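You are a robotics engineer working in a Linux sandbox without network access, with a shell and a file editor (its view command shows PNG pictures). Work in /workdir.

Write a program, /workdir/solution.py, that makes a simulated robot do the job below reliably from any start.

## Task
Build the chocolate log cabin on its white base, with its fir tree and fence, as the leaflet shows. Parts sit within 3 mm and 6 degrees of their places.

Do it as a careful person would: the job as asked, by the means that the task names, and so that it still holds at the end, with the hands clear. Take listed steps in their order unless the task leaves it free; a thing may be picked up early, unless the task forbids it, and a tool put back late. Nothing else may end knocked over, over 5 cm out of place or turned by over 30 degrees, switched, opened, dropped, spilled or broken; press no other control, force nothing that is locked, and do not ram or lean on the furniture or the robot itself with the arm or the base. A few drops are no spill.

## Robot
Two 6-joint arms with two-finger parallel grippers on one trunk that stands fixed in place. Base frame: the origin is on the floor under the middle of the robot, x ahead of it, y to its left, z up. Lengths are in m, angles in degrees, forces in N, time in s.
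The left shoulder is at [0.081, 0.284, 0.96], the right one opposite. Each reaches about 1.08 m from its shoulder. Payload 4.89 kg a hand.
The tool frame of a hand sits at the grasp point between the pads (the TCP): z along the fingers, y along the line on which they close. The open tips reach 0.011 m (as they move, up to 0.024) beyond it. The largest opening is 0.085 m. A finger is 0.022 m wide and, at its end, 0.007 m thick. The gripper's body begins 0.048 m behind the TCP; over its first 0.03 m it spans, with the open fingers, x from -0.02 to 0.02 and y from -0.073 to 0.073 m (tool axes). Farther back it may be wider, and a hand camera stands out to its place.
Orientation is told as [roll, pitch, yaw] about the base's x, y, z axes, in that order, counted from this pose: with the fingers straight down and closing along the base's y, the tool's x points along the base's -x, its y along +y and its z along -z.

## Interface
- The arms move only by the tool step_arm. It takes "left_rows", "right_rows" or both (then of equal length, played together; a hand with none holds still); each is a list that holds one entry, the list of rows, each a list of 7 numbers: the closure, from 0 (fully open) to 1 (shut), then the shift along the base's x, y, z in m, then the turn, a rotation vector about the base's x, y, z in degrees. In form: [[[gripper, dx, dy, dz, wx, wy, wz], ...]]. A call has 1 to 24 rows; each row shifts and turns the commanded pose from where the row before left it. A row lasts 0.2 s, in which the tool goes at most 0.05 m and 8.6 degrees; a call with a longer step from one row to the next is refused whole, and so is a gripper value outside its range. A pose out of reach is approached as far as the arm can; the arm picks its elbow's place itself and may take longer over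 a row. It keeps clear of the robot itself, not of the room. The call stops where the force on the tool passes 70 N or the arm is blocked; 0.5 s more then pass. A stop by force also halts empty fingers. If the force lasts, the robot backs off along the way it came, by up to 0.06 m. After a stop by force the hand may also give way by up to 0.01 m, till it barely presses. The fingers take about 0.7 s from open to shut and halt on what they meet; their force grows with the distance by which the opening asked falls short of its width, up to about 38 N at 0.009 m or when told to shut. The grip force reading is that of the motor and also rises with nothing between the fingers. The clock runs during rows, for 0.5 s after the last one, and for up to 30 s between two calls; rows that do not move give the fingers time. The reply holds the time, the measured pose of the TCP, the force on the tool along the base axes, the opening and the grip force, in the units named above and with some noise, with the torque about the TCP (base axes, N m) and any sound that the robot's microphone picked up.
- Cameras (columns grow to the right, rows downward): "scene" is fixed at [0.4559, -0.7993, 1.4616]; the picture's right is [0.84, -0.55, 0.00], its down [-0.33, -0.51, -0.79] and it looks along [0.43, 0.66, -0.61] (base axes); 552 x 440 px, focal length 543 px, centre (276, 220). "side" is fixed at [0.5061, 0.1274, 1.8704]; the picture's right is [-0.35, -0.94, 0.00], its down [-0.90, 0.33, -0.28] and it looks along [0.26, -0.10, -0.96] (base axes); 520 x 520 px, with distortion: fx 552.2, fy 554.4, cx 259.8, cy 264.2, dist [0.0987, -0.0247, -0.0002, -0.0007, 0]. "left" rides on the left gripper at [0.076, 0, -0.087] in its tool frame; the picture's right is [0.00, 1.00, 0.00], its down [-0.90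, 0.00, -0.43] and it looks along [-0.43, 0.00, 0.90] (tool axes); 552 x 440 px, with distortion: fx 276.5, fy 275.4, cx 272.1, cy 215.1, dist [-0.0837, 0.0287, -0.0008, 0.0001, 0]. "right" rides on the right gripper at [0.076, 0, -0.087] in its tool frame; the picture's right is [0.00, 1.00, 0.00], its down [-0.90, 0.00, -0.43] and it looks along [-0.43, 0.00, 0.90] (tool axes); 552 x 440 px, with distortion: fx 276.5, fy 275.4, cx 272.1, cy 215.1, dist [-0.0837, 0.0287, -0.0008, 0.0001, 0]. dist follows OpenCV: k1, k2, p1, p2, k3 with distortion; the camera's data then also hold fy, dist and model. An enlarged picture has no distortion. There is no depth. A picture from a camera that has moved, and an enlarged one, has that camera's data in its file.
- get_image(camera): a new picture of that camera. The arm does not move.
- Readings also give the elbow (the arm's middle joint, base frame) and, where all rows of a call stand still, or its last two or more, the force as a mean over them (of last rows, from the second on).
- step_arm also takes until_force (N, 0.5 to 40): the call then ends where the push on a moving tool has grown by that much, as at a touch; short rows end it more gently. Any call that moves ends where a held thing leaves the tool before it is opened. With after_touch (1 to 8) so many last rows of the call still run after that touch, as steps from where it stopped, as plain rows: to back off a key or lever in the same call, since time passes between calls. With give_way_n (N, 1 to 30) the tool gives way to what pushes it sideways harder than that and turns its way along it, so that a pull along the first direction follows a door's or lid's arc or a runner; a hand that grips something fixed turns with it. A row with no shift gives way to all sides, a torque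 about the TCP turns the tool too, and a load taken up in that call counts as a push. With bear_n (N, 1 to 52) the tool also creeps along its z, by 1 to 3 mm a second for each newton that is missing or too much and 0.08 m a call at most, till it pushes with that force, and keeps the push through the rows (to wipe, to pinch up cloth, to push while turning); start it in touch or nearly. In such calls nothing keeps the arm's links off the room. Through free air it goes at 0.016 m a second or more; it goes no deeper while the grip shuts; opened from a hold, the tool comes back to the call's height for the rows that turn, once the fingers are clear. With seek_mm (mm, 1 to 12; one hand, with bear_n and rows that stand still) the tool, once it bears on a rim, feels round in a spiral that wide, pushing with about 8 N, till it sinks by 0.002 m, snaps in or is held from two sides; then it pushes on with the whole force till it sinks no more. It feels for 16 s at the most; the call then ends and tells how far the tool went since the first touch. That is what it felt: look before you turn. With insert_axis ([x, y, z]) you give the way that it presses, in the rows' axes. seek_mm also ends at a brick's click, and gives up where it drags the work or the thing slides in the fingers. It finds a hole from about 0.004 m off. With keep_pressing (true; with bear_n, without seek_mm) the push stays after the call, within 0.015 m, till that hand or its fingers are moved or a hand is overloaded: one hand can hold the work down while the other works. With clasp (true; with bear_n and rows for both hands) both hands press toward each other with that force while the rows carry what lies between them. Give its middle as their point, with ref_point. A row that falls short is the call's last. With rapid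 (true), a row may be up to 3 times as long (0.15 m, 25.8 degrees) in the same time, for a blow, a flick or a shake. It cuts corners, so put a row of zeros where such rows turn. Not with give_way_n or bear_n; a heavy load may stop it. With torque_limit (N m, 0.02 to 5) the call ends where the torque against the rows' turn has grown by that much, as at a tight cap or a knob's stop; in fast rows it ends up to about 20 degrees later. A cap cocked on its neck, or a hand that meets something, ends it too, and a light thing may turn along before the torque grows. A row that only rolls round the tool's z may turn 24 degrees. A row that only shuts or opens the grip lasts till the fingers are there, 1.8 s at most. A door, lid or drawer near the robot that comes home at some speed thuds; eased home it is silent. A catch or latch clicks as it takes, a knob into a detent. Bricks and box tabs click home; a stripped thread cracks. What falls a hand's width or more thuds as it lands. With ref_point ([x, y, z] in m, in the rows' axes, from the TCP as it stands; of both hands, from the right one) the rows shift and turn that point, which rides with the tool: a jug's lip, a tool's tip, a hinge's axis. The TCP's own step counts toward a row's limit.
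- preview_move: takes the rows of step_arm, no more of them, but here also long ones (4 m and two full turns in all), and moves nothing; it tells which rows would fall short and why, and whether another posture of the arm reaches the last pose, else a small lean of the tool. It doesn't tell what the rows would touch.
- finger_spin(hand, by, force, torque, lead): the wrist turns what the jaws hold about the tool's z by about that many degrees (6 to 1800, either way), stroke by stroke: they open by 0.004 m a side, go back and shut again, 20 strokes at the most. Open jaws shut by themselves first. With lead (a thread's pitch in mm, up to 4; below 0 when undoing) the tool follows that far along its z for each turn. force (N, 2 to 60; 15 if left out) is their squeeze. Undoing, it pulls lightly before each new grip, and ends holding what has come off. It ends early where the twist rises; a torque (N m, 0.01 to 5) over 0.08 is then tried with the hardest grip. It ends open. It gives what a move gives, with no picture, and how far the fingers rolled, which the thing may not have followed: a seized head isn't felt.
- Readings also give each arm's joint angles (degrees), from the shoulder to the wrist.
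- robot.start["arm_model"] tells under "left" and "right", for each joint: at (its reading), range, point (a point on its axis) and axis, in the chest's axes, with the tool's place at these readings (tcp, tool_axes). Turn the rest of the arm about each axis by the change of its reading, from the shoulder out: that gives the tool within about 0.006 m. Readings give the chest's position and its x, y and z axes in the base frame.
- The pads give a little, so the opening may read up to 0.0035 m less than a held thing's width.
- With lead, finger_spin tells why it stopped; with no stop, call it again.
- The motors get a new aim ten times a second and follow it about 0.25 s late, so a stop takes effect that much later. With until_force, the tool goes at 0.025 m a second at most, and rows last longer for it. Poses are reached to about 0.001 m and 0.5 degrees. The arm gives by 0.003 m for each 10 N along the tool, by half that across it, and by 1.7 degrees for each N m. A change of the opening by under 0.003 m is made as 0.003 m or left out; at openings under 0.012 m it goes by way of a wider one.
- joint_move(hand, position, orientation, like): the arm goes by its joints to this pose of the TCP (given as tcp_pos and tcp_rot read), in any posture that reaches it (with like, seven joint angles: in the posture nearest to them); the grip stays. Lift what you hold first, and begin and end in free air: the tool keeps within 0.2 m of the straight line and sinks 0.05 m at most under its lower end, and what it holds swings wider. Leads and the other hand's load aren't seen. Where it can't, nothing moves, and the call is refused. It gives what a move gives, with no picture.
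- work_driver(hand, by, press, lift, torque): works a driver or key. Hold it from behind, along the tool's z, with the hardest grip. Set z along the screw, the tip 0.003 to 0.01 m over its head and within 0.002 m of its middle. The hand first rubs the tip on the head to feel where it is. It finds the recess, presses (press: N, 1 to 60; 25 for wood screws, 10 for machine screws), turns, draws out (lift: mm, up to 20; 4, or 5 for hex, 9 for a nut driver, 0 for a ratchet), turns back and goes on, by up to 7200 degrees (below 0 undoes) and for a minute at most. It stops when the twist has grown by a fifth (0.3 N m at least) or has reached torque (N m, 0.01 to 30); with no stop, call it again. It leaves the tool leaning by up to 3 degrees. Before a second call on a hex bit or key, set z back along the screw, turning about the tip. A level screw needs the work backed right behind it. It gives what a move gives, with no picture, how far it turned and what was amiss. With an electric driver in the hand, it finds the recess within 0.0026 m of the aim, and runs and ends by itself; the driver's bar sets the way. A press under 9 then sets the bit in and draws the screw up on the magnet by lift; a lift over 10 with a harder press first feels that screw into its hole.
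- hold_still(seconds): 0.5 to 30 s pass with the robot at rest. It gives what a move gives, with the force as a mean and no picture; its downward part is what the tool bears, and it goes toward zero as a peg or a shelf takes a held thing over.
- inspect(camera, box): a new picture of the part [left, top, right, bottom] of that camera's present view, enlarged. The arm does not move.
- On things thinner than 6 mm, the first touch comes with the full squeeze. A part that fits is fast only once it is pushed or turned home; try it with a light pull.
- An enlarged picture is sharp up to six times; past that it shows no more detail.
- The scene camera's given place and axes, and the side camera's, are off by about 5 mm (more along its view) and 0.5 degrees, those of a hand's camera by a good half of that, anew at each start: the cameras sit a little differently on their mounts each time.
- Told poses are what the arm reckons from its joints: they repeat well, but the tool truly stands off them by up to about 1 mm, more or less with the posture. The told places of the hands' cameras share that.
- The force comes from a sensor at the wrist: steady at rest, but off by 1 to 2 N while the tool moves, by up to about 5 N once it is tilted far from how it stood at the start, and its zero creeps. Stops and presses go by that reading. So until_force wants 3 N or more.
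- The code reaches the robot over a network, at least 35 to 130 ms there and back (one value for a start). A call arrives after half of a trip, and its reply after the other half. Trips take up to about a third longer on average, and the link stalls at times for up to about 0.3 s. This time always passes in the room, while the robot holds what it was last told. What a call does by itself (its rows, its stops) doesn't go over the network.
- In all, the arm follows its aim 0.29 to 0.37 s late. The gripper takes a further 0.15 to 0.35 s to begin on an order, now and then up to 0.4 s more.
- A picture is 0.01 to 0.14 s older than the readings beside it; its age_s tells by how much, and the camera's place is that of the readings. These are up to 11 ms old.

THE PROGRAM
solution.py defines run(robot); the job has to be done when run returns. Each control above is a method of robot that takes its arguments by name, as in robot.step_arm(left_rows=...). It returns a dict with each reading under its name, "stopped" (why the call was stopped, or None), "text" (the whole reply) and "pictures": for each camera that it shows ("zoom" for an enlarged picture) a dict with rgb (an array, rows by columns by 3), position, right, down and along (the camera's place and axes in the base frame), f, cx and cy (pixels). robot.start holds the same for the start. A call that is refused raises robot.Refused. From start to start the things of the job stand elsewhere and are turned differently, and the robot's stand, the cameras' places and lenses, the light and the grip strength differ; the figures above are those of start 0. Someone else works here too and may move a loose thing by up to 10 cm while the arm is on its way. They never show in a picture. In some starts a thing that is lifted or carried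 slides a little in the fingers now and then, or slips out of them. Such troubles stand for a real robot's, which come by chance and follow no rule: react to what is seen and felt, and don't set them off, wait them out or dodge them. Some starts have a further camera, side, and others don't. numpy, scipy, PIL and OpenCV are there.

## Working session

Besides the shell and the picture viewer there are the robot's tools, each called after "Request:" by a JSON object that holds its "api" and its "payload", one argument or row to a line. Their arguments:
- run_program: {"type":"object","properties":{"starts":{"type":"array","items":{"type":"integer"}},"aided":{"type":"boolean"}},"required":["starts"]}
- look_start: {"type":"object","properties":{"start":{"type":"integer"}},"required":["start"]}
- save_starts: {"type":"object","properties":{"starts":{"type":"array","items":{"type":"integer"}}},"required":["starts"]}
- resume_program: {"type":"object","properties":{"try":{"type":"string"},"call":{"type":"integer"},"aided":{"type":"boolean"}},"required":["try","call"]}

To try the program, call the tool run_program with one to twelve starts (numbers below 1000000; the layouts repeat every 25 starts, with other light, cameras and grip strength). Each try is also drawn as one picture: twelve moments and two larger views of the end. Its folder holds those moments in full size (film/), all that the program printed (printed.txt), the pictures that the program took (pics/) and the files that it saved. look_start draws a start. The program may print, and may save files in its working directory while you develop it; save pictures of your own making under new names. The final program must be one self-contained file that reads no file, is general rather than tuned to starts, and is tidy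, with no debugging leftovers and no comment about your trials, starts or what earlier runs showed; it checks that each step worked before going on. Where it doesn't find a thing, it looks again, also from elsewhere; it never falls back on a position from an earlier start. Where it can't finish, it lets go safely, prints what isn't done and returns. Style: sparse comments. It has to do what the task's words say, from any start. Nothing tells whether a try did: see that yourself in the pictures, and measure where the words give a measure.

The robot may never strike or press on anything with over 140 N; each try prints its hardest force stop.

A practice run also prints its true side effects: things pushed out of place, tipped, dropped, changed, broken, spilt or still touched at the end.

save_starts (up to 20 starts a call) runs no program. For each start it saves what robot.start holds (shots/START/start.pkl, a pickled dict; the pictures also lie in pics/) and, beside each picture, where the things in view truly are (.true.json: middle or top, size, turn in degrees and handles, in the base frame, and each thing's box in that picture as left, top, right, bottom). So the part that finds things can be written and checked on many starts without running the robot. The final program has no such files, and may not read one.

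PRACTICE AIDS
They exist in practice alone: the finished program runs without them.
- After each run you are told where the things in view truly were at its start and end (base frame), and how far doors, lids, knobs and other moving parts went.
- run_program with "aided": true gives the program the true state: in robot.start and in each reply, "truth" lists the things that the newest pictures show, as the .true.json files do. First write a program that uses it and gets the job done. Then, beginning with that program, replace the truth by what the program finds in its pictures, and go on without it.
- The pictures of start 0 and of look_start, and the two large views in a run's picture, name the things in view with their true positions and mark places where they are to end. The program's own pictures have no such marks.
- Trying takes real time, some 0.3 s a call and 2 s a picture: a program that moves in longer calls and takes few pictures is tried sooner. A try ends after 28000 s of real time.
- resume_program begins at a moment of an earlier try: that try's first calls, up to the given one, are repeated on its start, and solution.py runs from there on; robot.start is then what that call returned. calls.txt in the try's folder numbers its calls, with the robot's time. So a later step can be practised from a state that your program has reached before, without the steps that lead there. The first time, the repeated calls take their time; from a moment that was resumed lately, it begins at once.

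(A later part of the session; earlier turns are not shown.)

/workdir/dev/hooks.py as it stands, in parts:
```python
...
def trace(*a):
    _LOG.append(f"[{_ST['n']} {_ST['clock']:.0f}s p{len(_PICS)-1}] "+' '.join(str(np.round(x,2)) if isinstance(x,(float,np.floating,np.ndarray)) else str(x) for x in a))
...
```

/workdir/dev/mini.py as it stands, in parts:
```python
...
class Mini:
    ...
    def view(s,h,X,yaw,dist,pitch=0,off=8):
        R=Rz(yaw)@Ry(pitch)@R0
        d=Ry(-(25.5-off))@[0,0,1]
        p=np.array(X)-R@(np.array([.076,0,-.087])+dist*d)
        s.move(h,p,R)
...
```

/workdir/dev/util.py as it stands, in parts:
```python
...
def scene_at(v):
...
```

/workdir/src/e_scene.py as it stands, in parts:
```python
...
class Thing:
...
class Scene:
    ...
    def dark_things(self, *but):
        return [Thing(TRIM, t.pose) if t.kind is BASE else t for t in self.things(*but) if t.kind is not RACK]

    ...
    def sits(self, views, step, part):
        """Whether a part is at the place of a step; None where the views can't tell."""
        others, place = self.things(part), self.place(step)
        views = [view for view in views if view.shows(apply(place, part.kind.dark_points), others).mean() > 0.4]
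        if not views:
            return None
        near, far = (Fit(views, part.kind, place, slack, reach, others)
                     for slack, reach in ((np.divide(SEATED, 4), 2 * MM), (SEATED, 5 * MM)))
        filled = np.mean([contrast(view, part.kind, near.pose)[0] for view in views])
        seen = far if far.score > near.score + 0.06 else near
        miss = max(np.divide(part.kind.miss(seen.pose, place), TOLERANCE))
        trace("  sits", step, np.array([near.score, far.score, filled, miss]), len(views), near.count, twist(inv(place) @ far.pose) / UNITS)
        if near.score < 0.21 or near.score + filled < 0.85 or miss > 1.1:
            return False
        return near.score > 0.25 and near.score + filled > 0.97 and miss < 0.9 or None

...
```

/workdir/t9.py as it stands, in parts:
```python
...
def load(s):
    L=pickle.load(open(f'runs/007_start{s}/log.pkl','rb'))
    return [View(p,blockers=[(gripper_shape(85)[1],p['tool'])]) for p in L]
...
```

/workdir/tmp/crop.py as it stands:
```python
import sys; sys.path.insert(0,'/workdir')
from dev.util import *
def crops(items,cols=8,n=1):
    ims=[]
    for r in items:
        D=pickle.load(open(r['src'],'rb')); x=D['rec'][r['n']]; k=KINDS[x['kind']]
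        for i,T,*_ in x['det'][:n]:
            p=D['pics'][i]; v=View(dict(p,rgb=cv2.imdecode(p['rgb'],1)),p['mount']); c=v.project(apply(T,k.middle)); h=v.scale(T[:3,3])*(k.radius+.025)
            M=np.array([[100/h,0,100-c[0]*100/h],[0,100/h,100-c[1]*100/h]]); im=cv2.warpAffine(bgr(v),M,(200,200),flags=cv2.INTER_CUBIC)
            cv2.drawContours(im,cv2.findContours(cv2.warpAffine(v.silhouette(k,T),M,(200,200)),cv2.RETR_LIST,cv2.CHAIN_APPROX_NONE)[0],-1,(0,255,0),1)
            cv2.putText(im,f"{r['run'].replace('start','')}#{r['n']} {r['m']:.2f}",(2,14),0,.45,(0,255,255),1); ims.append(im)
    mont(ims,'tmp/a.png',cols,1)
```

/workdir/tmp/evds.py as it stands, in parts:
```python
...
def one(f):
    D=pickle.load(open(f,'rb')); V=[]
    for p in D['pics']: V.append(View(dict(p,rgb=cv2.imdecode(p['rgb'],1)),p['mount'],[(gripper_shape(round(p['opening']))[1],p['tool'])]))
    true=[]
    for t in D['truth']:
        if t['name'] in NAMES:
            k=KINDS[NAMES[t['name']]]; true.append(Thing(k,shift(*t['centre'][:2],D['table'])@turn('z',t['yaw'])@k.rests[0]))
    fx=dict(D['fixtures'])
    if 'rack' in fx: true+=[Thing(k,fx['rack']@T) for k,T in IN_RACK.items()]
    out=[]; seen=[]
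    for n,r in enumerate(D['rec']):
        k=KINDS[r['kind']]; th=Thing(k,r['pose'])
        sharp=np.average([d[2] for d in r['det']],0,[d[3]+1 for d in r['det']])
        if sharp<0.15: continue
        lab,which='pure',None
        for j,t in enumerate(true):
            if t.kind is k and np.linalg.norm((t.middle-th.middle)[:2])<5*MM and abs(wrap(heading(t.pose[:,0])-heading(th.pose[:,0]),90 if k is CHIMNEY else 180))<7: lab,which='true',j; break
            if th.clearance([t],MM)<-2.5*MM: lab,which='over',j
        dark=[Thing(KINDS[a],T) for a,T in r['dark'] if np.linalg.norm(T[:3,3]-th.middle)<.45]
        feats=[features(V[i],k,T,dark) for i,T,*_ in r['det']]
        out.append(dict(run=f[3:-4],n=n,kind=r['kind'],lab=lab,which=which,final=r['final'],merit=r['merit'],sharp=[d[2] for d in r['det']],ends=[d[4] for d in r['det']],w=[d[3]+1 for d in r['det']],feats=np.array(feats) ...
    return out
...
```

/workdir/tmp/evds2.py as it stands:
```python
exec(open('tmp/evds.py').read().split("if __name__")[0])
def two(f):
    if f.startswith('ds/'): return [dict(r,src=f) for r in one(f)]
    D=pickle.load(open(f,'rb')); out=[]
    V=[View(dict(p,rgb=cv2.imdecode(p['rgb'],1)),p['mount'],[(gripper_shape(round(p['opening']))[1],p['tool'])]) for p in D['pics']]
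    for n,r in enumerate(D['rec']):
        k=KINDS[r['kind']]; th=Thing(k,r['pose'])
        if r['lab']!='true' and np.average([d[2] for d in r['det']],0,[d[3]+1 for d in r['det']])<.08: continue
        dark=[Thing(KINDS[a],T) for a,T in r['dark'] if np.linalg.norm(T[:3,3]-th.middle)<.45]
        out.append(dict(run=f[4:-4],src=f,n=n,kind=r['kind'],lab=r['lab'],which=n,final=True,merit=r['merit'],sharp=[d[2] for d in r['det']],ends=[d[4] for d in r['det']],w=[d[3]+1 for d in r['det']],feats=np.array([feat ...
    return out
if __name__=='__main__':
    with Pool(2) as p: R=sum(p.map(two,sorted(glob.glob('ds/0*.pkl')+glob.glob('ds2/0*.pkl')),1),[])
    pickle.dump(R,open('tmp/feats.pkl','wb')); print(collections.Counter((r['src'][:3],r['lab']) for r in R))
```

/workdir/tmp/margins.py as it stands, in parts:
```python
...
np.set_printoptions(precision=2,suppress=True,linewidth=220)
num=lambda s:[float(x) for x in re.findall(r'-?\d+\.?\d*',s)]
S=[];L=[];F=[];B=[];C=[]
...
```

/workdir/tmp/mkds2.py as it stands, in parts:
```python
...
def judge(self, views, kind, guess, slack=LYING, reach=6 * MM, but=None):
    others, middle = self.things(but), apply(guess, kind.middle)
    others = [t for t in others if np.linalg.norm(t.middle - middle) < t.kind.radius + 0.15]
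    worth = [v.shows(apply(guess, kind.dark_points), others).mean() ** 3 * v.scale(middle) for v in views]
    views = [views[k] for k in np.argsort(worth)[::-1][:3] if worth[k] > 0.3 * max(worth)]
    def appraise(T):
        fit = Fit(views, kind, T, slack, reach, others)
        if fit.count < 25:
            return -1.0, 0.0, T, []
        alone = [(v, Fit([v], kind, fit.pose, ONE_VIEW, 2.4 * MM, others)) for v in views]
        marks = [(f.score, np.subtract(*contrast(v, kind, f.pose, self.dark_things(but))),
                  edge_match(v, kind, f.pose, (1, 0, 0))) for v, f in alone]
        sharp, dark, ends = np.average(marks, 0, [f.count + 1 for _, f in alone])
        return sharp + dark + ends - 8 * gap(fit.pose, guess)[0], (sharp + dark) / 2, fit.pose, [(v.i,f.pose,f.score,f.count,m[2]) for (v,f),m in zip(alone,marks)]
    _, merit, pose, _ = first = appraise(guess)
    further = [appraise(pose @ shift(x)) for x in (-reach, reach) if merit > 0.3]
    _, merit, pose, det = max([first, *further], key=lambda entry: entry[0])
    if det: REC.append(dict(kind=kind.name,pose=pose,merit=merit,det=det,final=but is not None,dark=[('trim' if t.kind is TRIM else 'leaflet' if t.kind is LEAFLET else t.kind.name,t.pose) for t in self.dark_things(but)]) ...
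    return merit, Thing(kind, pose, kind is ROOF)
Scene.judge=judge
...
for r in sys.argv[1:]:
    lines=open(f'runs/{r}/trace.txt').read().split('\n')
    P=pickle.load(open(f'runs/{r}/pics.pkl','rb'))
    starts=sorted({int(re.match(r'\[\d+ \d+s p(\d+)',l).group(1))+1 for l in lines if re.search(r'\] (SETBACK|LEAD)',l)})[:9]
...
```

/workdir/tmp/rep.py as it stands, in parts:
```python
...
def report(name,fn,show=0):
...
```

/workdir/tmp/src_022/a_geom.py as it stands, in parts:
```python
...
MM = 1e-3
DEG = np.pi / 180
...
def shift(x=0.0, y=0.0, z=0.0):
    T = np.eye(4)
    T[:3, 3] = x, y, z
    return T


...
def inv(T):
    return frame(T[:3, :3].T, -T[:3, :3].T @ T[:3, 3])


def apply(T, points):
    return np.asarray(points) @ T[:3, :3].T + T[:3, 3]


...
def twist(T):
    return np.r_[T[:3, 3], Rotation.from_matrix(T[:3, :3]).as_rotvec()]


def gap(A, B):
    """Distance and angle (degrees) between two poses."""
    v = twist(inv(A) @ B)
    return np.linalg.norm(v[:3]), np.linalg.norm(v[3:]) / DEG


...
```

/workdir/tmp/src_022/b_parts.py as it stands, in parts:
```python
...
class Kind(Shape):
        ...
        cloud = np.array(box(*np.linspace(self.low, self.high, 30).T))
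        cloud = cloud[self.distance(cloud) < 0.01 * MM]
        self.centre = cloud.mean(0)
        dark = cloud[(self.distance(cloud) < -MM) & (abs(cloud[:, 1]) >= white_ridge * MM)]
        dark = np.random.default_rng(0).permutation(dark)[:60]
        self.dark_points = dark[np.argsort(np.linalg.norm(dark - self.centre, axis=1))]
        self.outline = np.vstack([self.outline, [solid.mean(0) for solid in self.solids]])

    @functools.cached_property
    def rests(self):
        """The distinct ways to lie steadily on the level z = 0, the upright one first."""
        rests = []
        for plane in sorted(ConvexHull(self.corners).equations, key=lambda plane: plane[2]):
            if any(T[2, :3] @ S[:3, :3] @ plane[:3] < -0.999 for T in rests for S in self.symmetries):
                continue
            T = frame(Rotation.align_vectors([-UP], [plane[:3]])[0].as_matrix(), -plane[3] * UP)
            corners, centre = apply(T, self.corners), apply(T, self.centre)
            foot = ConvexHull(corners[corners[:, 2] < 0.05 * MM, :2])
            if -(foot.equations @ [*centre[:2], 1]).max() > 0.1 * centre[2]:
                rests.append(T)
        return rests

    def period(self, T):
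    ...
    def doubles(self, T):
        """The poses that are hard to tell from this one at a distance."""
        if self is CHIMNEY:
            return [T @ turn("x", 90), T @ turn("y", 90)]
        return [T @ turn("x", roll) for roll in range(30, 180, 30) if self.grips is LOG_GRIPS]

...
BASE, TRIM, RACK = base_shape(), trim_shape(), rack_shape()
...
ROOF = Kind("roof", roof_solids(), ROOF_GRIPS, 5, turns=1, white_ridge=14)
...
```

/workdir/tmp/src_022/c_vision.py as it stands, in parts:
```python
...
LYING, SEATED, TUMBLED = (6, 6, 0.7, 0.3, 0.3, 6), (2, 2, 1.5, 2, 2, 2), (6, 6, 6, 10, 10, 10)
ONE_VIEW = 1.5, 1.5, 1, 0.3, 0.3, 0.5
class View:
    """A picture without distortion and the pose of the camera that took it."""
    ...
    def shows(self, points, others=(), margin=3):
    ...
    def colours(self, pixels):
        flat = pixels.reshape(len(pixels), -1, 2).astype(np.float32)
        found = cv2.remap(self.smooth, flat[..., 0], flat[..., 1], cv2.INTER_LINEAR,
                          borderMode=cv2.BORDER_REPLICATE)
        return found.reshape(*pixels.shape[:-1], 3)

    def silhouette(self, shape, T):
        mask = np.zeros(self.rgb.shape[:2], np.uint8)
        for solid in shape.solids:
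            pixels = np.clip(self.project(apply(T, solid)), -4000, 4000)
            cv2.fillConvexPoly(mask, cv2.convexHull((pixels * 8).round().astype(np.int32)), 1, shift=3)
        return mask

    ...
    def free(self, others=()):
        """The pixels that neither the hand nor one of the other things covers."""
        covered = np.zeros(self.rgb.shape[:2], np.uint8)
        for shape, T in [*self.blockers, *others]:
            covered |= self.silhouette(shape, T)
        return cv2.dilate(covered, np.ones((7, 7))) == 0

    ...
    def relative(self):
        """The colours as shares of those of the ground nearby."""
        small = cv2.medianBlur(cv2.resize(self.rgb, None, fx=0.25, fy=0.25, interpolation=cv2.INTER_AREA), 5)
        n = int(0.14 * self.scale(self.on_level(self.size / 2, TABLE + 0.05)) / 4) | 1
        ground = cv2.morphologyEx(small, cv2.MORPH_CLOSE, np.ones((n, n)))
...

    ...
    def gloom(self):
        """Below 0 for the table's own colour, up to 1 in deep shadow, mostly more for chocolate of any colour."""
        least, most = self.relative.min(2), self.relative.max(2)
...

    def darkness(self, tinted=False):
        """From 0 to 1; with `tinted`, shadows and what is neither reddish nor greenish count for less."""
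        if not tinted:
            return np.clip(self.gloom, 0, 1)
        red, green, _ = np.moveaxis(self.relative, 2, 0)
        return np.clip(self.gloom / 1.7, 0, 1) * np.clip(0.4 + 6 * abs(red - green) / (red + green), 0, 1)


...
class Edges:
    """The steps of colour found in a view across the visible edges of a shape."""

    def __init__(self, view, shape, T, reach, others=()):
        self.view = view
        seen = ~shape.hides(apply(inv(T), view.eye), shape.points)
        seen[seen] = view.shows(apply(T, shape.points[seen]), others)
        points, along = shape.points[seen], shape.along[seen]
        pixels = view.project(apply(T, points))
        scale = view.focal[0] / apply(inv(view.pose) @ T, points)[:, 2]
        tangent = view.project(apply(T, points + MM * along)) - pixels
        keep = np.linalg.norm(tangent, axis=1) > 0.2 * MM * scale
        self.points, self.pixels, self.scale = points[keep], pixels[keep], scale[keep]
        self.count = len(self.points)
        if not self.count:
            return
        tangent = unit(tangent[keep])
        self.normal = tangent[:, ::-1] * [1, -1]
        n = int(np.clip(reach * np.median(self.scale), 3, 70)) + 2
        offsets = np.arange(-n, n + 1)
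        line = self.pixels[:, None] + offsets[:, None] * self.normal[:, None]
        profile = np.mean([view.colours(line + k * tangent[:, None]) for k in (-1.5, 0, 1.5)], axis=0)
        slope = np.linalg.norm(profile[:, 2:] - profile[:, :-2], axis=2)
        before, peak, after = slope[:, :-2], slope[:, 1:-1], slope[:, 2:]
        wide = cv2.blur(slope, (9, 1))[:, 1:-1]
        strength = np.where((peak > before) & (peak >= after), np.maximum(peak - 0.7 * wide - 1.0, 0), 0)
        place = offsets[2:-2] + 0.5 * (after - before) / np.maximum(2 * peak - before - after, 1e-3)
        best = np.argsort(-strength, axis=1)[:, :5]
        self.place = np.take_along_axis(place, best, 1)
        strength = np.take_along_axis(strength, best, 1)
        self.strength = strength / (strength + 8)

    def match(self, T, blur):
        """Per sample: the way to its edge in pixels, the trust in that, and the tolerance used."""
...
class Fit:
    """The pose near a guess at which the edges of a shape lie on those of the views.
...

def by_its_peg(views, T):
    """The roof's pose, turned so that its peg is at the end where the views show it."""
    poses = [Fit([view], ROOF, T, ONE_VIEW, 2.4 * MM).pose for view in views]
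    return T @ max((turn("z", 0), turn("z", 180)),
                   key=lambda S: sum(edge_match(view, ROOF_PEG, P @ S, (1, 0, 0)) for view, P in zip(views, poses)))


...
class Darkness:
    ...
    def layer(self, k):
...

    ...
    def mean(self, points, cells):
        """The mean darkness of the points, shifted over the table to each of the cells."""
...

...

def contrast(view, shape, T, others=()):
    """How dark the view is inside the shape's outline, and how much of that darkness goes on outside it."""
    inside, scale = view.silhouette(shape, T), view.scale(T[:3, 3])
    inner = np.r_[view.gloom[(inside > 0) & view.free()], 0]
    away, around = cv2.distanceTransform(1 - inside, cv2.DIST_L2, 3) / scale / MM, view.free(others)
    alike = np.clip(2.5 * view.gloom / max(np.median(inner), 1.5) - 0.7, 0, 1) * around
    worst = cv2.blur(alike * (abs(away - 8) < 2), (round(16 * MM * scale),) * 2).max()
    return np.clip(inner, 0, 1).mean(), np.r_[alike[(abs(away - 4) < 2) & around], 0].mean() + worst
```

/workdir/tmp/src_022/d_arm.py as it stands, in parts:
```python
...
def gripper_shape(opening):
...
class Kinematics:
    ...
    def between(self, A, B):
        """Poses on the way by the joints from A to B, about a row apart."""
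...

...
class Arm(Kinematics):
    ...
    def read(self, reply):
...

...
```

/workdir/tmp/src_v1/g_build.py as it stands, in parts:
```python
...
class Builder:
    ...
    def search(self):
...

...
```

View /workdir/tmp/a.png

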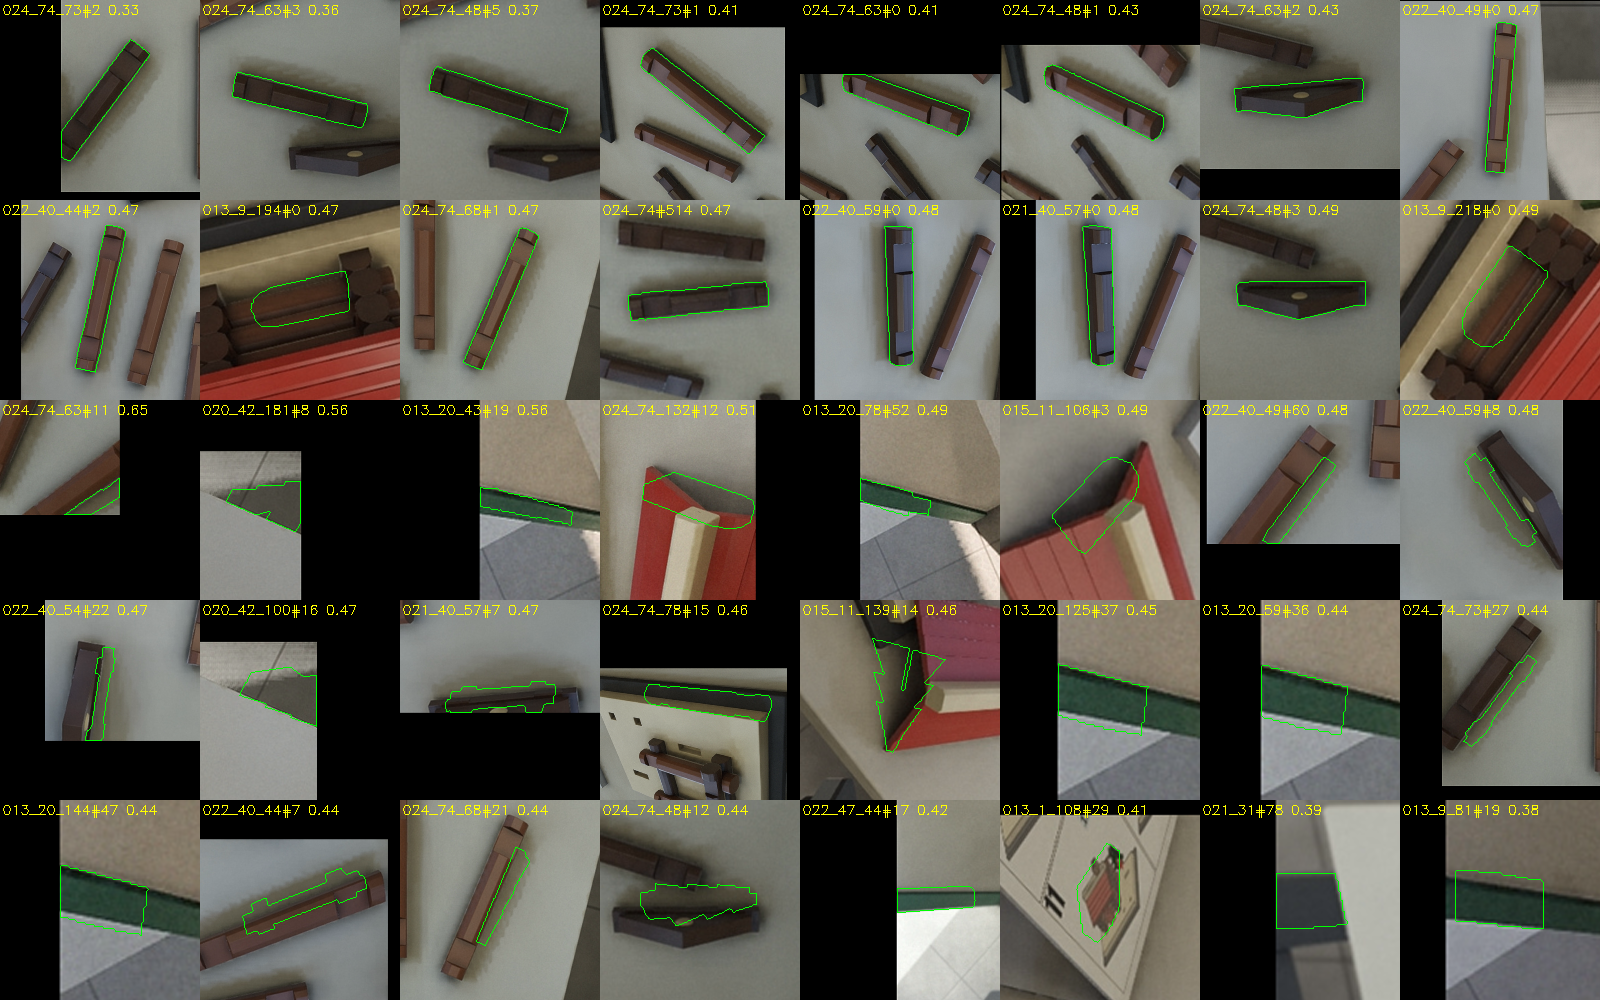

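```bash
cd /workdir && sed -i 's/^    out=\[\]; seen=\[\]/    out=[]; FX[:]=[Thing(KINDS[n],T) for n,T in D["fixtures"]]/' tmp/evds.py && sed -i 's/^    D=pickle.load(open(f,.rb.)); out=\[\]/    D=pickle.load(open(f,"rb")); out=[]; FX[:]=[Thing(KINDS[n],T) for n,T,b in D["pics"][0]["things"] if n in ("base","rack")]/' tmp/evds2.py && cat > tmp/f2.py <<'E'
FX=[]
def envelope(g,scale,slope):
    step=max(1,round(1.5*MM*scale)); k=cv2.getStructuringElement(cv2.MORPH_ELLIPSE,(2*step+1,)*2); e=g
    for _ in range(round(12*MM*scale/step)): e=np.minimum(e,cv2.erode(e,k)+slope*step/scale/MM)
    return e
FN='inner inner2 innertint innerenv new seen ring worst ringE worstE ringT worstT ringH worstH soft softmin hardmin ori orimin outl outlmin ringC worstC'.split()
def features(view,shape,T,others):
    full, scale = view.silhouette(shape, T), view.scale(T[:3, 3])
    x,y,w,h=cv2.boundingRect(full); m=int(.03*scale); sl=np.s_[max(y-m,0):y+h+m,max(x-m,0):x+w+m]
    g=view.gloom[sl]; free=view.free()[sl]; around=view.free(others)[sl]; inside=full[sl]
    red,green,blue=np.moveaxis(view.relative[sl],2,0); tint=np.clip(0.2+10*abs(red-green)/(red+green),0,1)
    hue=np.clip(0.2+12*abs(0.65*red+0.35*blue-green)/(red+green)*1.5,0,1)
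    ins=(inside > 0) & free
    inner = np.r_[g[ins], 0]
    away = cv2.distanceTransform(1 - inside, cv2.DIST_L2, 3) / scale / MM
    def outer(alike):
        alike=(alike*around).astype(np.float32)
        worst = cv2.blur(alike * (abs(away - 8) < 2), (round(16 * MM * scale),) * 2).max()
        return [np.r_[alike[(abs(away - 4) < 2) & around], 0].mean(), worst]
    base=np.clip(2.5 * g / max(np.median(inner), 1.5) - 0.7, 0, 1); env=np.clip((g-envelope(g,scale,.2))/.6,0,1)
    occ=[t for t in others if t.kind is not TRIM]+FX
    out=[np.clip(inner,0,1).mean(),np.clip(inner*.8+.5,0,1).mean(),np.r_[(np.clip(g+.5,0,1)*hue)[ins],0].mean(),np.r_[env[ins],0].mean(),np.r_[around[ins],0].mean(),view.shows(apply(T,shape.corners)).mean()]
    out+=outer(base)+outer(base*env)+outer(base*tint)+outer(np.clip(2.5*g/max(np.median(inner),1.8)-1.2,0,1))
    e=Edges(view,shape,T,2*MM,occ)
    if not e.count: return out+[0]*7+outer(base*hue)
    hard=e.match(T,.25*MM)[1]
    s=8*e.strength/(1-e.strength); e.strength=s/(s+2); soft=e.match(T,.25*MM)[1]
    def weakest(val,sel=slice(None)):
        n=e.normal[sel]; ways=np.array([[np.cos(a),np.sin(a)] for a in np.arange(0,np.pi,np.pi/12)]); W=(ways@n.T)**4
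        return (W@val[sel]/(W.sum(1)+.5)).min()
    t=e.normal[:,::-1]*[1,-1]
    def d(u): return np.linalg.norm(np.mean([view.colours((e.pixels+u+k*t)[:,None])-view.colours((e.pixels-u+k*t)[:,None]) for k in(-1,0,1)],0)[:,0],axis=1)
    a,b=d(e.normal),d(t); ori=np.clip((a**2-3*b**2)/(a**2+3*b**2+9),0,1)
    dist=cv2.distanceTransform(full,cv2.DIST_L2,3); px=e.pixels.round().astype(int); on=dist[px[:,1],px[:,0]]<2.1
    return out+[soft.mean(),weakest(soft),weakest(hard),ori.mean(),weakest(ori),np.r_[soft[on],0].mean(),weakest(soft,on)]+outer(base*hue)
E
time OMP_NUM_THREADS=1 python tmp/evds2.py tmp/f2.py; cat > tmp/learn.py <<'E'
exec(open('tmp/rep.py').read().split("if __name__")[0])
import itertools,re
from scipy.optimize import minimize
FN=['sharp','ends']+re.search("FN='(.*)'",open('tmp/f2.py').read()).group(1).split()
for r in R:
    if r['run'].startswith('013_start9_') and r['kind']=='door' and r['lab']=='true' and r['merit']<.56: r['lab']='pure'
    r['x']=np.average(np.column_stack([r['sharp'],r['ends'],r['feats']]),0,r['w'])
pos=[r for r in R if r['lab']=='true' and r['final']]; neg=[r for r in R if r['lab']=='pure']
Xp,Xn=np.array([r['x'] for r in pos]),np.array([r['x'] for r in neg])
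def fit(c):
    A,B=Xp[:,c],Xn[:,c]
    def loss(w):
        a,b=np.maximum(1-A@w[1:]-w[0],0),np.maximum(1+B@w[1:]+w[0],0)
        return (a@a+b@b+.15*w[1:]@w[1:]),np.r_[2*(b.sum()-a.sum()),2*(b@B-a@A)+.3*w[1:]]
    r=minimize(loss,np.zeros(len(c)+1),jac=True); return r.fun,r.x
if __name__=='__main__':
    for j,n in enumerate(FN): print(f'{n:10s}',np.percentile(Xp[:,j],[0,1,50,99,100]),np.percentile(Xn[:,j],[0,1,50,99,100]))
    for k in (1,2,3,4):
        res=sorted(((*fit(list(c)),c) for c in (itertools.combinations(range(len(FN)),k) if k<4 else {tuple(sorted({*r[2],j})) for r in res[:20] for j in range(len(FN)) if j not in r[2]})),key=lambda e:e[0])
        for l,w,c in res[:4]: print(round(l,1),[FN[j] for j in c],w,np.sort(Xp[:,c]@w[1:]+w[0])[:4],np.sort(Xn[:,c]@w[1:]+w[0])[-4:])
E
OMP_NUM_THREADS=1 python tmp/learn.py
```

```text
Counter({('ds/', 'over'): 2832, ('ds/', 'true'): 1998, ('ds2', 'pure'): 1010, ('ds/', 'pure'): 623, ('ds2', 'true'): 221})
sharp      [0.21 0.33 0.46 0.72 0.75] [0.08 0.08 0.16 0.41 0.66]
ends       [0.17 0.27 0.41 0.73 0.78] [0.02 0.03 0.11 0.48 0.63]
inner      [0.63 0.71 0.93 0.98 0.99] [0.   0.22 0.69 0.99 1.  ]
inner2     [0.75 0.83 0.97 1.   1.  ] [0.   0.25 0.86 1.   1.  ]
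innertint  [0.63 0.69 0.9  0.98 0.99] [0.   0.13 0.32 1.   1.  ]
innerenv   [0.27 0.33 0.6  0.89 0.96] [0.   0.03 0.28 0.83 0.98]
new        [0.02 0.78 1.   1.   1.  ] [0.03 0.25 1.   1.   1.  ]
seen       [0.71 0.78 1.   1.   1.  ] [0.1  0.38 0.93 1.   1.  ]
ring       [0.   0.   0.01 0.26 0.43] [0.   0.02 0.3  0.66 0.93]
worst      [0.   0.   0.   0.16 0.24] [0.   0.01 0.26 0.5  0.58]
ringE      [0.   0.   0.   0.08 0.2 ] [0.   0.   0.07 0.4  0.66]
worstE     [0.   0.   0.   0.06 0.22] [0.   0.   0.1  0.32 0.49]
ringT      [0.   0.   0.01 0.15 0.27] [0.   0.01 0.15 0.49 0.62]
worstT     [0.   0.   0.   0.1  0.22] [0.   0.01 0.14 0.38 0.51]
ringH      [0.  0.  0.  0.1 0.2] [0.   0.   0.11 0.52 0.71]
worstH     [0.   0.   0.   0.06 0.22] [0.   0.   0.15 0.39 0.51]
soft       [0.29 0.43 0.57 0.84 0.87] [0.11 0.13 0.22 0.5  0.73]
softmin    [0.2  0.37 0.49 0.79 0.83] [0.   0.05 0.14 0.31 0.43]
hardmin    [0.13 0.27 0.38 0.67 0.71] [0.   0.02 0.08 0.24 0.35]
ori        [0.3  0.58 0.72 0.85 0.88] [0.03 0.08 0.26 0.58 0.75]
orimin     [0.18 0.3  0.48 0.78 0.86] [0.   0.   0.07 0.33 0.5 ]
outl       [0.28 0.47 0.72 0.89 0.92] [0.03 0.08 0.24 0.61 0.73]
outlmin    [0.2  0.36 0.57 0.87 0.91] [0.   0.02 0.13 0.49 0.61]
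ringC      [0.   0.   0.   0.08 0.14] [0.   0.01 0.12 0.49 0.61]
worstC     [0.   0.   0.   0.05 0.23] [0.   0.   0.11 0.37 0.51]
75.6 ['softmin'] [-3.59 10.77] [-1.43 -0.03  0.04  0.05] [0.55 0.57 1.08 1.08]
109.6 ['hardmin'] [-2.94 11.88] [-1.36 -0.11 -0.1   0.04] [1.08 1.1  1.18 1.18]
125.7 ['ori'] [-4.95  8.84] [-2.3  -0.21 -0.13 -0.13] [1.13 1.14 1.29 1.64]
181.9 ['orimin'] [-2.57  8.55] [-1.05 -0.3  -0.3  -0.21] [1.46 1.48 1.67 1.67]
29.3 ['worst', 'softmin'] [-2.17 -5.17  8.04] [-0.55  0.14  0.33  0.36] [-0.33 -0.04  0.09  0.1 ]
34.7 ['worstH', 'softmin'] [-2.6  -5.71  8.83] [-0.83  0.32  0.37  0.38] [-0.06  0.17  0.17  0.43]
37.6 ['ringH', 'softmin'] [-2.98 -4.57  9.85] [-1.    0.26  0.29  0.34] [-0.04  0.11  0.11  0.39]
38.2 ['ring', 'softmin'] [-2.9  -3.35 10.1 ] [-0.87 -0.07  0.03  0.22] [-0.17 -0.09 -0.04 -0.04]
13.8 ['innertint', 'softmin', 'ringC'] [-3.59  2.7   5.83 -4.29] [0.01 0.6  0.61 0.63] [-0.48 -0.48 -0.4  -0.19]
14.6 ['innertint', 'softmin', 'worstC'] [-3.55  2.65  5.71 -5.  ] [-0.04  0.64  0.69  0.69] [-0.49 -0.36 -0.31 -0.31]
14.9 ['innertint', 'hardmin', 'ringC'] [-3.42  3.08  6.09 -4.6 ] [0.16 0.48 0.61 0.67] [-0.64 -0.45 -0.34 -0.14]
14.9 ['innertint', 'orimin', 'ringC'] [-3.43  3.45  4.45 -5.47] [0.45 0.52 0.58 0.6 ] [-0.5  -0.32 -0.16 -0.13]
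10.0 ['innertint', 'softmin', 'orimin', 'ringC'] [-3.55  2.85  3.4   2.26 -4.52] [0.08 0.64 0.72 0.79] [-0.59 -0.55 -0.54 -0.29]
10.6 ['innertint', 'hardmin', 'orimin', 'ringC'] [-3.41  2.99  3.4   2.46 -4.74] [0.17 0.58 0.76 0.78] [-0.58 -0.55 -0.53 -0.28]
11.1 ['innertint', 'softmin', 'hardmin', 'ringC'] [-3.65  2.82  3.48  3.1  -4.32] [-0.01  0.59  0.63  0.66] [-0.61 -0.51 -0.48 -0.25]
11.5 ['innertint', 'softmin', 'ringC', 'worstC'] [-3.55  2.79  5.53 -2.4  -2.68] [0.07 0.64 0.68 0.69] [-0.63 -0.51 -0.37 -0.19]
real	1m6.625s
user	2m3.931s
sys	0m1.225s
```

```bash
cd /workdir && cat > tmp/q.py <<'E'
exec(open('tmp/learn.py').read().split("if __name__=='__main__':\n    for j")[0]); exec(open('tmp/crop.py').read())
ix={n:j-2 for j,n in enumerate(FN)}
def clean(f,k=.8): return f[ix['innertint']]-k*(f[ix['ringC']]+f[ix['worstC']])
report('softmin',lambda s,f,e:(2*f[ix['softmin']]+clean(f))/2.8)
report('hardmin',lambda s,f,e:(2*f[ix['hardmin']]+clean(f))/2.5)
report('sharp',lambda s,f,e:(s+clean(f,1))/2)
report('sharp+hardmin',lambda s,f,e:(s+f[ix['hardmin']]+clean(f,1))/2.6)
report('sharp+softmin',lambda s,f,e:(.5*s+1.5*f[ix['softmin']]+clean(f,1))/2.8)
report('softmin1',lambda s,f,e:(2*f[ix['softmin']]+clean(f,1))/2.8)
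pure={r['run']:r for r in sorted(R,key=lambda r:r['m']) if r['lab']=='pure'}
over={(r['run'],r['which']):r for r in sorted(R,key=lambda r:r['m']) if r['lab']=='over'}
crops(sorted([r for r in R if r['lab']=='true' and r['final']],key=lambda r:r['m'])[:8]+sorted(pure.values(),key=lambda r:-r['m'])[:8]+sorted(over.values(),key=lambda r:-r['m'])[:8])
E
python tmp/q.py
```

```text
softmin
  true first [0.54 0.54 0.55 0.56 0.56 0.56 0.56 0.56 0.56 0.56 0.56 0.56] 0.68
  true final [0.46 0.54 0.54 0.55 0.55 0.56 0.56 0.56 0.56 0.56 0.56 0.57]
  pure [0.43 0.39 0.39 0.38 0.38 0.37 0.37 0.36 0.36 0.36 0.36 0.36]
  over [0.69 0.65 0.64 0.63 0.62 0.61 0.61 0.61 0.6  0.6  0.6  0.6 ]
  lead [0.02 0.03 0.03 0.04 0.04 0.05 0.05 0.05 0.05 0.07 0.07 0.07]
hardmin
  true first [0.53 0.54 0.54 0.54 0.55 0.55 0.55 0.55 0.55 0.56 0.56 0.56] 0.67
  true final [0.47 0.52 0.54 0.54 0.54 0.55 0.55 0.55 0.56 0.56 0.56 0.56]
  pure [0.42 0.39 0.38 0.37 0.36 0.35 0.35 0.35 0.34 0.34 0.34 0.34]
  over [0.72 0.69 0.68 0.66 0.64 0.64 0.63 0.63 0.62 0.62 0.62 0.62]
  lead [-0.03 -0.03 -0.01  0.01  0.01  0.02  0.02  0.03  0.03  0.03  0.03  0.03]
sharp
  true first [0.53 0.54 0.55 0.55 0.55 0.56 0.56 0.57 0.57 0.57 0.57 0.57] 0.68
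  true final [0.51 0.51 0.53 0.53 0.53 0.54 0.54 0.55 0.55 0.55 0.55 0.56]
  pure [0.58 0.5  0.47 0.45 0.45 0.45 0.43 0.43 0.42 0.41 0.41 0.4 ]
  over [0.69 0.69 0.67 0.67 0.67 0.67 0.67 0.66 0.65 0.65 0.65 0.65]
  lead [0.01 0.01 0.03 0.03 0.03 0.04 0.04 0.04 0.04 0.04 0.04 0.04]
sharp+hardmin
  true first [0.53 0.54 0.55 0.55 0.55 0.56 0.56 0.56 0.56 0.56 0.57 0.57] 0.67
  true final [0.48 0.5  0.53 0.54 0.54 0.54 0.55 0.55 0.56 0.56 0.56 0.56]
  pure [0.5  0.41 0.4  0.39 0.39 0.39 0.38 0.37 0.37 0.36 0.35 0.35]
  over [0.69 0.67 0.65 0.65 0.65 0.64 0.64 0.64 0.64 0.63 0.63 0.63]
  lead [0.01 0.01 0.03 0.03 0.03 0.04 0.04 0.04 0.05 0.05 0.05 0.05]
sharp+softmin
  true first [0.53 0.53 0.54 0.55 0.55 0.56 0.56 0.56 0.56 0.56 0.56 0.56] 0.67
  true final [0.47 0.52 0.54 0.54 0.55 0.56 0.56 0.56 0.56 0.56 0.56 0.56]
  pure [0.46 0.39 0.38 0.38 0.37 0.37 0.37 0.36 0.36 0.35 0.35 0.35]
  over [0.68 0.65 0.63 0.63 0.62 0.62 0.61 0.61 0.6  0.6  0.6  0.6 ]
  lead [0.03 0.04 0.04 0.04 0.04 0.05 0.05 0.05 0.05 0.06 0.07 0.07]
softmin1
  true first [0.54 0.54 0.54 0.56 0.56 0.56 0.56 0.56 0.56 0.56 0.56 0.56] 0.68
  true final [0.46 0.53 0.54 0.54 0.55 0.56 0.56 0.56 0.56 0.56 0.56 0.56]
  pure [0.43 0.39 0.37 0.36 0.36 0.36 0.36 0.35 0.34 0.34 0.34 0.34]
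  over [0.69 0.65 0.64 0.63 0.62 0.61 0.61 0.61 0.6  0.6  0.6  0.59]
  lead [0.02 0.03 0.03 0.04 0.04 0.05 0.05 0.05 0.05 0.07 0.07 0.07]
```

View /workdir/tmp/a.png

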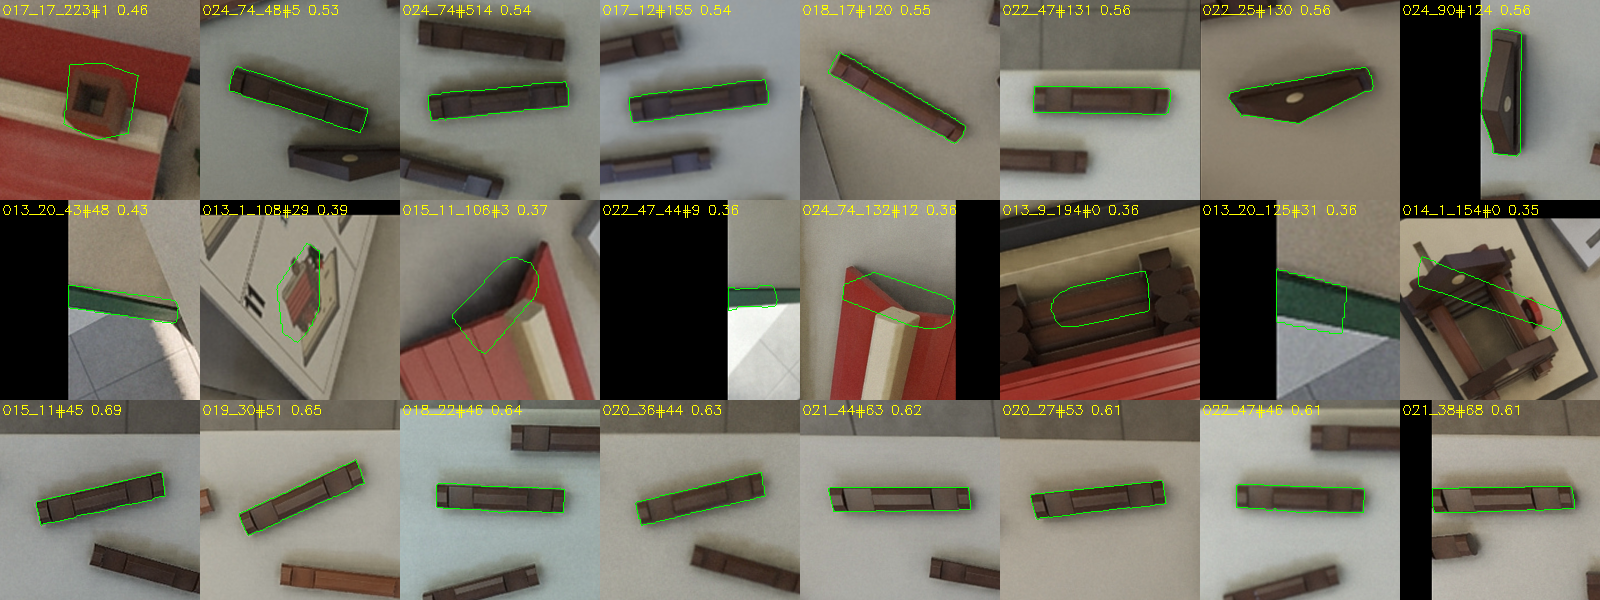

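```bash
cd /workdir && cp -r src tmp/src_024 && cat > tmp/e3.py <<'E'
import sys; sys.path.insert(0,'/workdir'); from dev.ed import *
sub('''    def darkness(self, tinted=False):''','''    @functools.cached_property
    def tint(self):
        """Near 0 for the ground, lit or shaded, and up to 1 for what is redder or greener."""
        red, green, blue = np.moveaxis(self.relative, 2, 0)
        return np.clip(0.2 + 18 * abs(0.65 * red + 0.35 * blue - green) / (red + green), 0, 1)

    def darkness(self, tinted=False):''')
sub('''    """The steps of colour found in a view across the visible edges of a shape."""

    def __init__(self, view, shape, T, reach, others=()):''','''    """The steps of colour found in a view across the visible edges of a shape; one of size `faint` counts half."""

    def __init__(self, view, shape, T, reach, others=(), faint=8):''')
sub("strength / (strength + 8)","strength / (strength + faint)")
sub('''def by_its_peg(''','''def weakest_match(view, shape, T, others):
    """How well the view bears out, if only faintly, a shape's edges of the direction that it bears out least."""
    edges = Edges(view, shape, T, 2 * MM, others, faint=2)
    if not edges.count:
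        return 0.0
    weights = np.cos(np.arctan2(*edges.normal.T) - np.arange(0, 180, 15)[:, None] * DEG) ** 4
    return min(weights @ edges.match(T, 0.25 * MM)[1] / (weights.sum(1) + 0.5))


def by_its_peg(''')
between('def contrast(',None,'''def filling(view, shape, T):
    """How dark the view is inside the shape's outline."""
    return np.clip(np.r_[view.gloom[(view.silhouette(shape, T) > 0) & view.free()], 0], 0, 1).mean()


def contrast(view, shape, T, others):
    """How much the view looks like chocolate inside the shape's outline, less how much of that goes on outside it."""
    inside, scale = view.silhouette(shape, T), view.scale(T[:3, 3])
    gloom, tint = (np.r_[layer[(inside > 0) & view.free()], 0] for layer in (view.gloom, view.tint))
    away, around = cv2.distanceTransform(1 - inside, cv2.DIST_L2, 3) / scale / MM, view.free(others)
    alike = np.clip(2.5 * view.gloom / max(np.median(gloom), 1.5) - 0.7, 0, 1) * view.tint * around
    worst = cv2.blur(alike * (abs(away - 8) < 2), (round(16 * MM * scale),) * 2).max()
    return np.mean(np.clip(gloom + 0.5, 0, 1) * tint) - np.r_[alike[(abs(away - 4) < 2) & around], 0].mean() - worst


''')
sub("contrast(view, part.kind, near.pose)[0]","filling(view, part.kind, near.pose)")
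between('''        def appraise(T):''','''        return merit, Thing(kind, pose, kind is ROOF)''','''        def appraise(T):
            fit = Fit(views, kind, T, slack, reach, others)
            if fit.count < 25:
                return 0.0, T
            alone = [(v, Fit([v], kind, fit.pose, ONE_VIEW, 2.4 * MM, others)) for v in views]
            marks = [(f.score, weakest_match(v, kind, f.pose, others), contrast(v, kind, f.pose, self.dark_things(but)))
                     for v, f in alone]
            return np.average(marks, 0, [f.count + 1 for _, f in alone]) @ [0.18, 0.54, 0.36], fit.pose

        first = merit, pose = appraise(guess)
        further = [appraise(pose @ shift(x)) for x in (-reach, reach) if merit > 0.3]
        merit, pose = max([first, *further], key=lambda entry: entry[0] - 3 * gap(entry[1], guess)[0])
''')
E
python tmp/e3.py
cat > tmp/refits.py <<'E'
import sys,os,re; sys.path.insert(0,'/workdir')
from dev.util import *
import dev.util as U
U.trace=lambda *a:None
from multiprocessing import Pool
num=lambda s:[float(x) for x in re.findall(r'-?\d+\.?\d*',s)]
def one(r):
    P=pickle.load(open(f'runs/{r}/pics.pkl','rb')); out=[]; rng=np.random.default_rng(0)
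    def V(i):
        p=P[i]; v=View(dict(p,rgb=cv2.imdecode(p['rgb'],1)),p['mount'],[(gripper_shape(round(p['opening']))[1],p['tool'])]); v.p=p; return v
    prev=''
    for l in open(f'runs/{r}/trace.txt'):
        m=re.match(r'\[\d+ \d+s p(\d+)\] (.*)',l)
        if not m: continue
        i,b=int(m.group(1)),m.group(2)
        if b.startswith('  refit'):
            v=V(i); S=scene_at(v); tip=v.p['tool'][:3,3]; down=prev.startswith('  down')
            part=min(S.loose,key=lambda t:np.linalg.norm(t.middle-mid))
            merit,seen=S.judge([v],*part,reach=(3 if down else 6)*MM,but=part)
            a=rng.uniform(0,6.28); d=rng.uniform(.012,.05); G=shift(d*np.cos(a),d*np.sin(a))@part.pose
            bad,s2=S.judge([v],part.kind,G,reach=(3 if down else 6)*MM,but=part)
            out.append((r,i,'down' if down else 'hover',part.kind.name,num(b)[0],merit,gap(seen.pose,part.pose)[0]/MM,np.linalg.norm(twist(inv(part.pose)@seen.pose)[:3]/MM-num(b)[1:4]),bad,gap(s2.pose,G)[0]/MM))
        if b.startswith('MOVE'): mid=np.array(num(b[b.index('['):])[:3])*MM
        if b.startswith('  study'):
            W=[V(j) for j in (i-2,i-1,i)]; S=scene_at(W[0]); q=b.split('['); c=np.array(num(q[2])[:3])*MM; part=min(S.loose,key=lambda t:np.linalg.norm(t.middle-c))
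            f=[S.judge(W,part.kind,T,TUMBLED,4*MM,part) for T in (part.pose,*part.kind.doubles(part.pose))]
            out.append((r,i,'study',part.kind.name,np.round(num(q[1])).astype(int),np.round([x[0]*100 for x in f]).astype(int)))
        prev=b
    return out
if __name__=='__main__':
    with Pool(2) as p: R=sum(p.map(one,[f.split('/')[1] for f in sorted(glob.glob('runs/0*/pics.pkl')) if int(f[5:8])>=18],1),[])
    pickle.dump(R,open('tmp/refits.pkl','wb'))
    for w in 'hover','down':
        Q=[r for r in R if r[2]==w]; print(w,len(Q))
        print(' low',[(r[0][2:].replace('start',''),r[1],r[3][:5],r[4],round(float(r[5]),2)) for r in sorted(Q,key=lambda r:r[5])[:22]])
        print(' differ',[(r[0][2:].replace('start',''),r[1],r[3][:5],round(float(r[6]),1),round(float(r[7]),1)) for r in sorted(Q,key=lambda r:-r[7]*(r[5]>.3))[:6]])
        print(' bad',np.percentile([r[8] for r in Q],[50,75,90,99,100]))
    for r in R:
        if r[2]=='study' and (r[3]!='roof' or r[5][0]<60): print(*r)
E
time OMP_NUM_THREADS=1 python tmp/refits.py
```

```text
hover 772
 low [('8_1', 79, 'long ', -0.2, -0.13), ('0_37', 28, 'long ', 0.0, 0.01), ('9_33', 28, 'long ', 0.01, 0.03), ('1_31', 40, 'short', 0.01, 0.04), ('0_36', 99, 'gable', 0.55, 0.56), ('1_40', 131, 'gable', 0.67, 0.56), ('2_40', 141, 'gable', 0.67, 0.57), ('0_32', 123, 'gable', 0.51, 0.58), ('0_36', 64, 'short', 0.62, 0.58), ('0_36', 93, 'gable', 0.5, 0.58), ('8_0', 100, 'long ', 0.61, 0.59), ('4_524', 95, 'gable', 0.49, 0.59), ('2_40', 94, 'long ', 0.56, 0.59), ('0_32', 113, 'gable', 0.52, 0.59), ('4_524', 77, 'short', 0.57, 0.59), ('0_26', 58, 'long ', 0.57, 0.59), ('0_48', 28, 'long ', 0.55, 0.59), ('1_31', 52, 'short', 0.59, 0.6), ('2_40', 135, 'long ', 0.57, 0.6), ('0_26', 82, 'long ', 0.62, 0.6), ('2_47', 106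, 'gable', 0.64, 0.6), ('9_30', 78, 'long ', 0.64, 0.6)]
 differ [('0_49', 134, 'upper', 1.1, 8.6), ('0_26', 109, 'roof', 0.4, 5.4), ('8_17', 123, 'long ', 0.4, 2.5), ('9_33', 121, 'roof', 0.5, 2.4), ('8_22', 122, 'roof', 0.2, 2.3), ('0_32', 96, 'long ', 1.4, 2.3)]
 bad [-0.01  0.05  0.17  0.55  0.86]
down 766
 low [('0_32', 63, 'long ', 0.02, 0.04), ('1_40', 35, 'long ', 0.03, 0.04), ('1_38', 82, 'long ', 0.01, 0.05), ('4_74', 47, 'short', 0.03, 0.05), ('4_524', 47, 'short', 0.04, 0.06), ('8_10', 29, 'long ', 0.02, 0.07), ('1_35', 98, 'gable', 0.26, 0.43), ('2_40', 101, 'short', 0.32, 0.46), ('1_40', 102, 'short', 0.34, 0.47), ('0_49', 135, 'upper', 0.52, 0.49), ('8_1', 53, 'long ', 0.46, 0.52), ('4_524', 60, 'long ', 0.46, 0.53), ('4_74', 102, 'short', 0.4, 0.53), ('0_49', 29, 'long ', 0.5, 0.54), ('0_27', 65, 'short', 0.49, 0.54), ('1_39', 65, 'short', 0.54, 0.54), ('1_39', 41, 'short', 0.47, 0.54), ('4_74', 41, 'short', 0.5, 0.54), ('0_49', 65, 'short', 0.54, 0.55), ('0_37', 71, 'short', 0.52, 0.55), ('0_49', 41, 'short', 0.54, 0.55), ('1_40', 171, 'upper', 0.77, 0.55)]
 differ [('0_49', 135, 'upper', 4.3, 3.3), ('8_0', 134, 'roof', 0.2, 2.8), ('0_36', 100, 'gable', 0.4, 2.1), ('0_27', 143, 'fence', 0.4, 2.1), ('0_27', 89, 'long ', 0.8, 2.1), ('8_17', 197, 'fence', 0.8, 2.0)]
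 bad [0.01 0.08 0.15 0.37 0.43]
018_start0 93 study long log [71 59 56 62 60 56] [69 57 55 58 59 53]
018_start17 61 study long log [65 55 52 56 58 55] [70 55 52 57 60 56]
018_start17 64 study long log [62 54 49 52 57 53] [66 59 55 57 60 56]
018_start17 122 study long log [68 59 59 61 61 58] [68 55 56 57 57 54]
018_start2 55 study short log [68 61 59 60 63 65] [65 55 52 57 57 61]
018_start2 152 study upper tree half [76] [81]
018_start22 100 study gable [65] [65]
018_start6 91 study long log [57 48 39 43 48 45] [64 54 54 55 56 55]
018_start6 113 study gable [66] [67]
019_start24 161 study gable [64] [65]
020_start32 61 study long log [62 58 57 57 58 56] [66 58 54 60 56 55]
020_start32 71 study long log [67 57 56 58 61 60] [67 55 54 56 58 58]
020_start32 122 study gable [67] [64]
020_start43 154 study fence [76] [81]
020_start48 79 study short log [64 58 55 58 56 55] [67 55 54 56 55 54]
020_start49 157 study upper tree half [77] [83]
021_start31 61 study short log [61 54 56 57 55 54] [58 51 52 52 51 50]
021_start38 53 study long log [59 54 54 50 50 50] [64 56 57 55 53 54]
021_start38 56 study long log [66 54 55 54 52 54] [73 56 58 58 58 59]
021_start38 90 study long log [59 49 40 45 54 49] [66 58 52 57 59 57]
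021_start40 64 study long log [49 41 41 40 43 42] [64 54 54 52 53 53]
021_start40 67 study long log [53 45 48 42 44 51] [65 52 55 55 50 56]
021_start40 70 study long log [57 48 48 46 52 50] [67 56 55 52 57 59]
021_start44 149 study upper tree half [82] [88]
022_start40 119 study short log [64 56 57 53 56 58] [60 48 49 51 53 52]
022_start40 128 study long log [54 54 43 41 48 52] [63 63 50 50 51 56]
real	2m21.226s
user	4m22.420s
sys	0m0.420s
```

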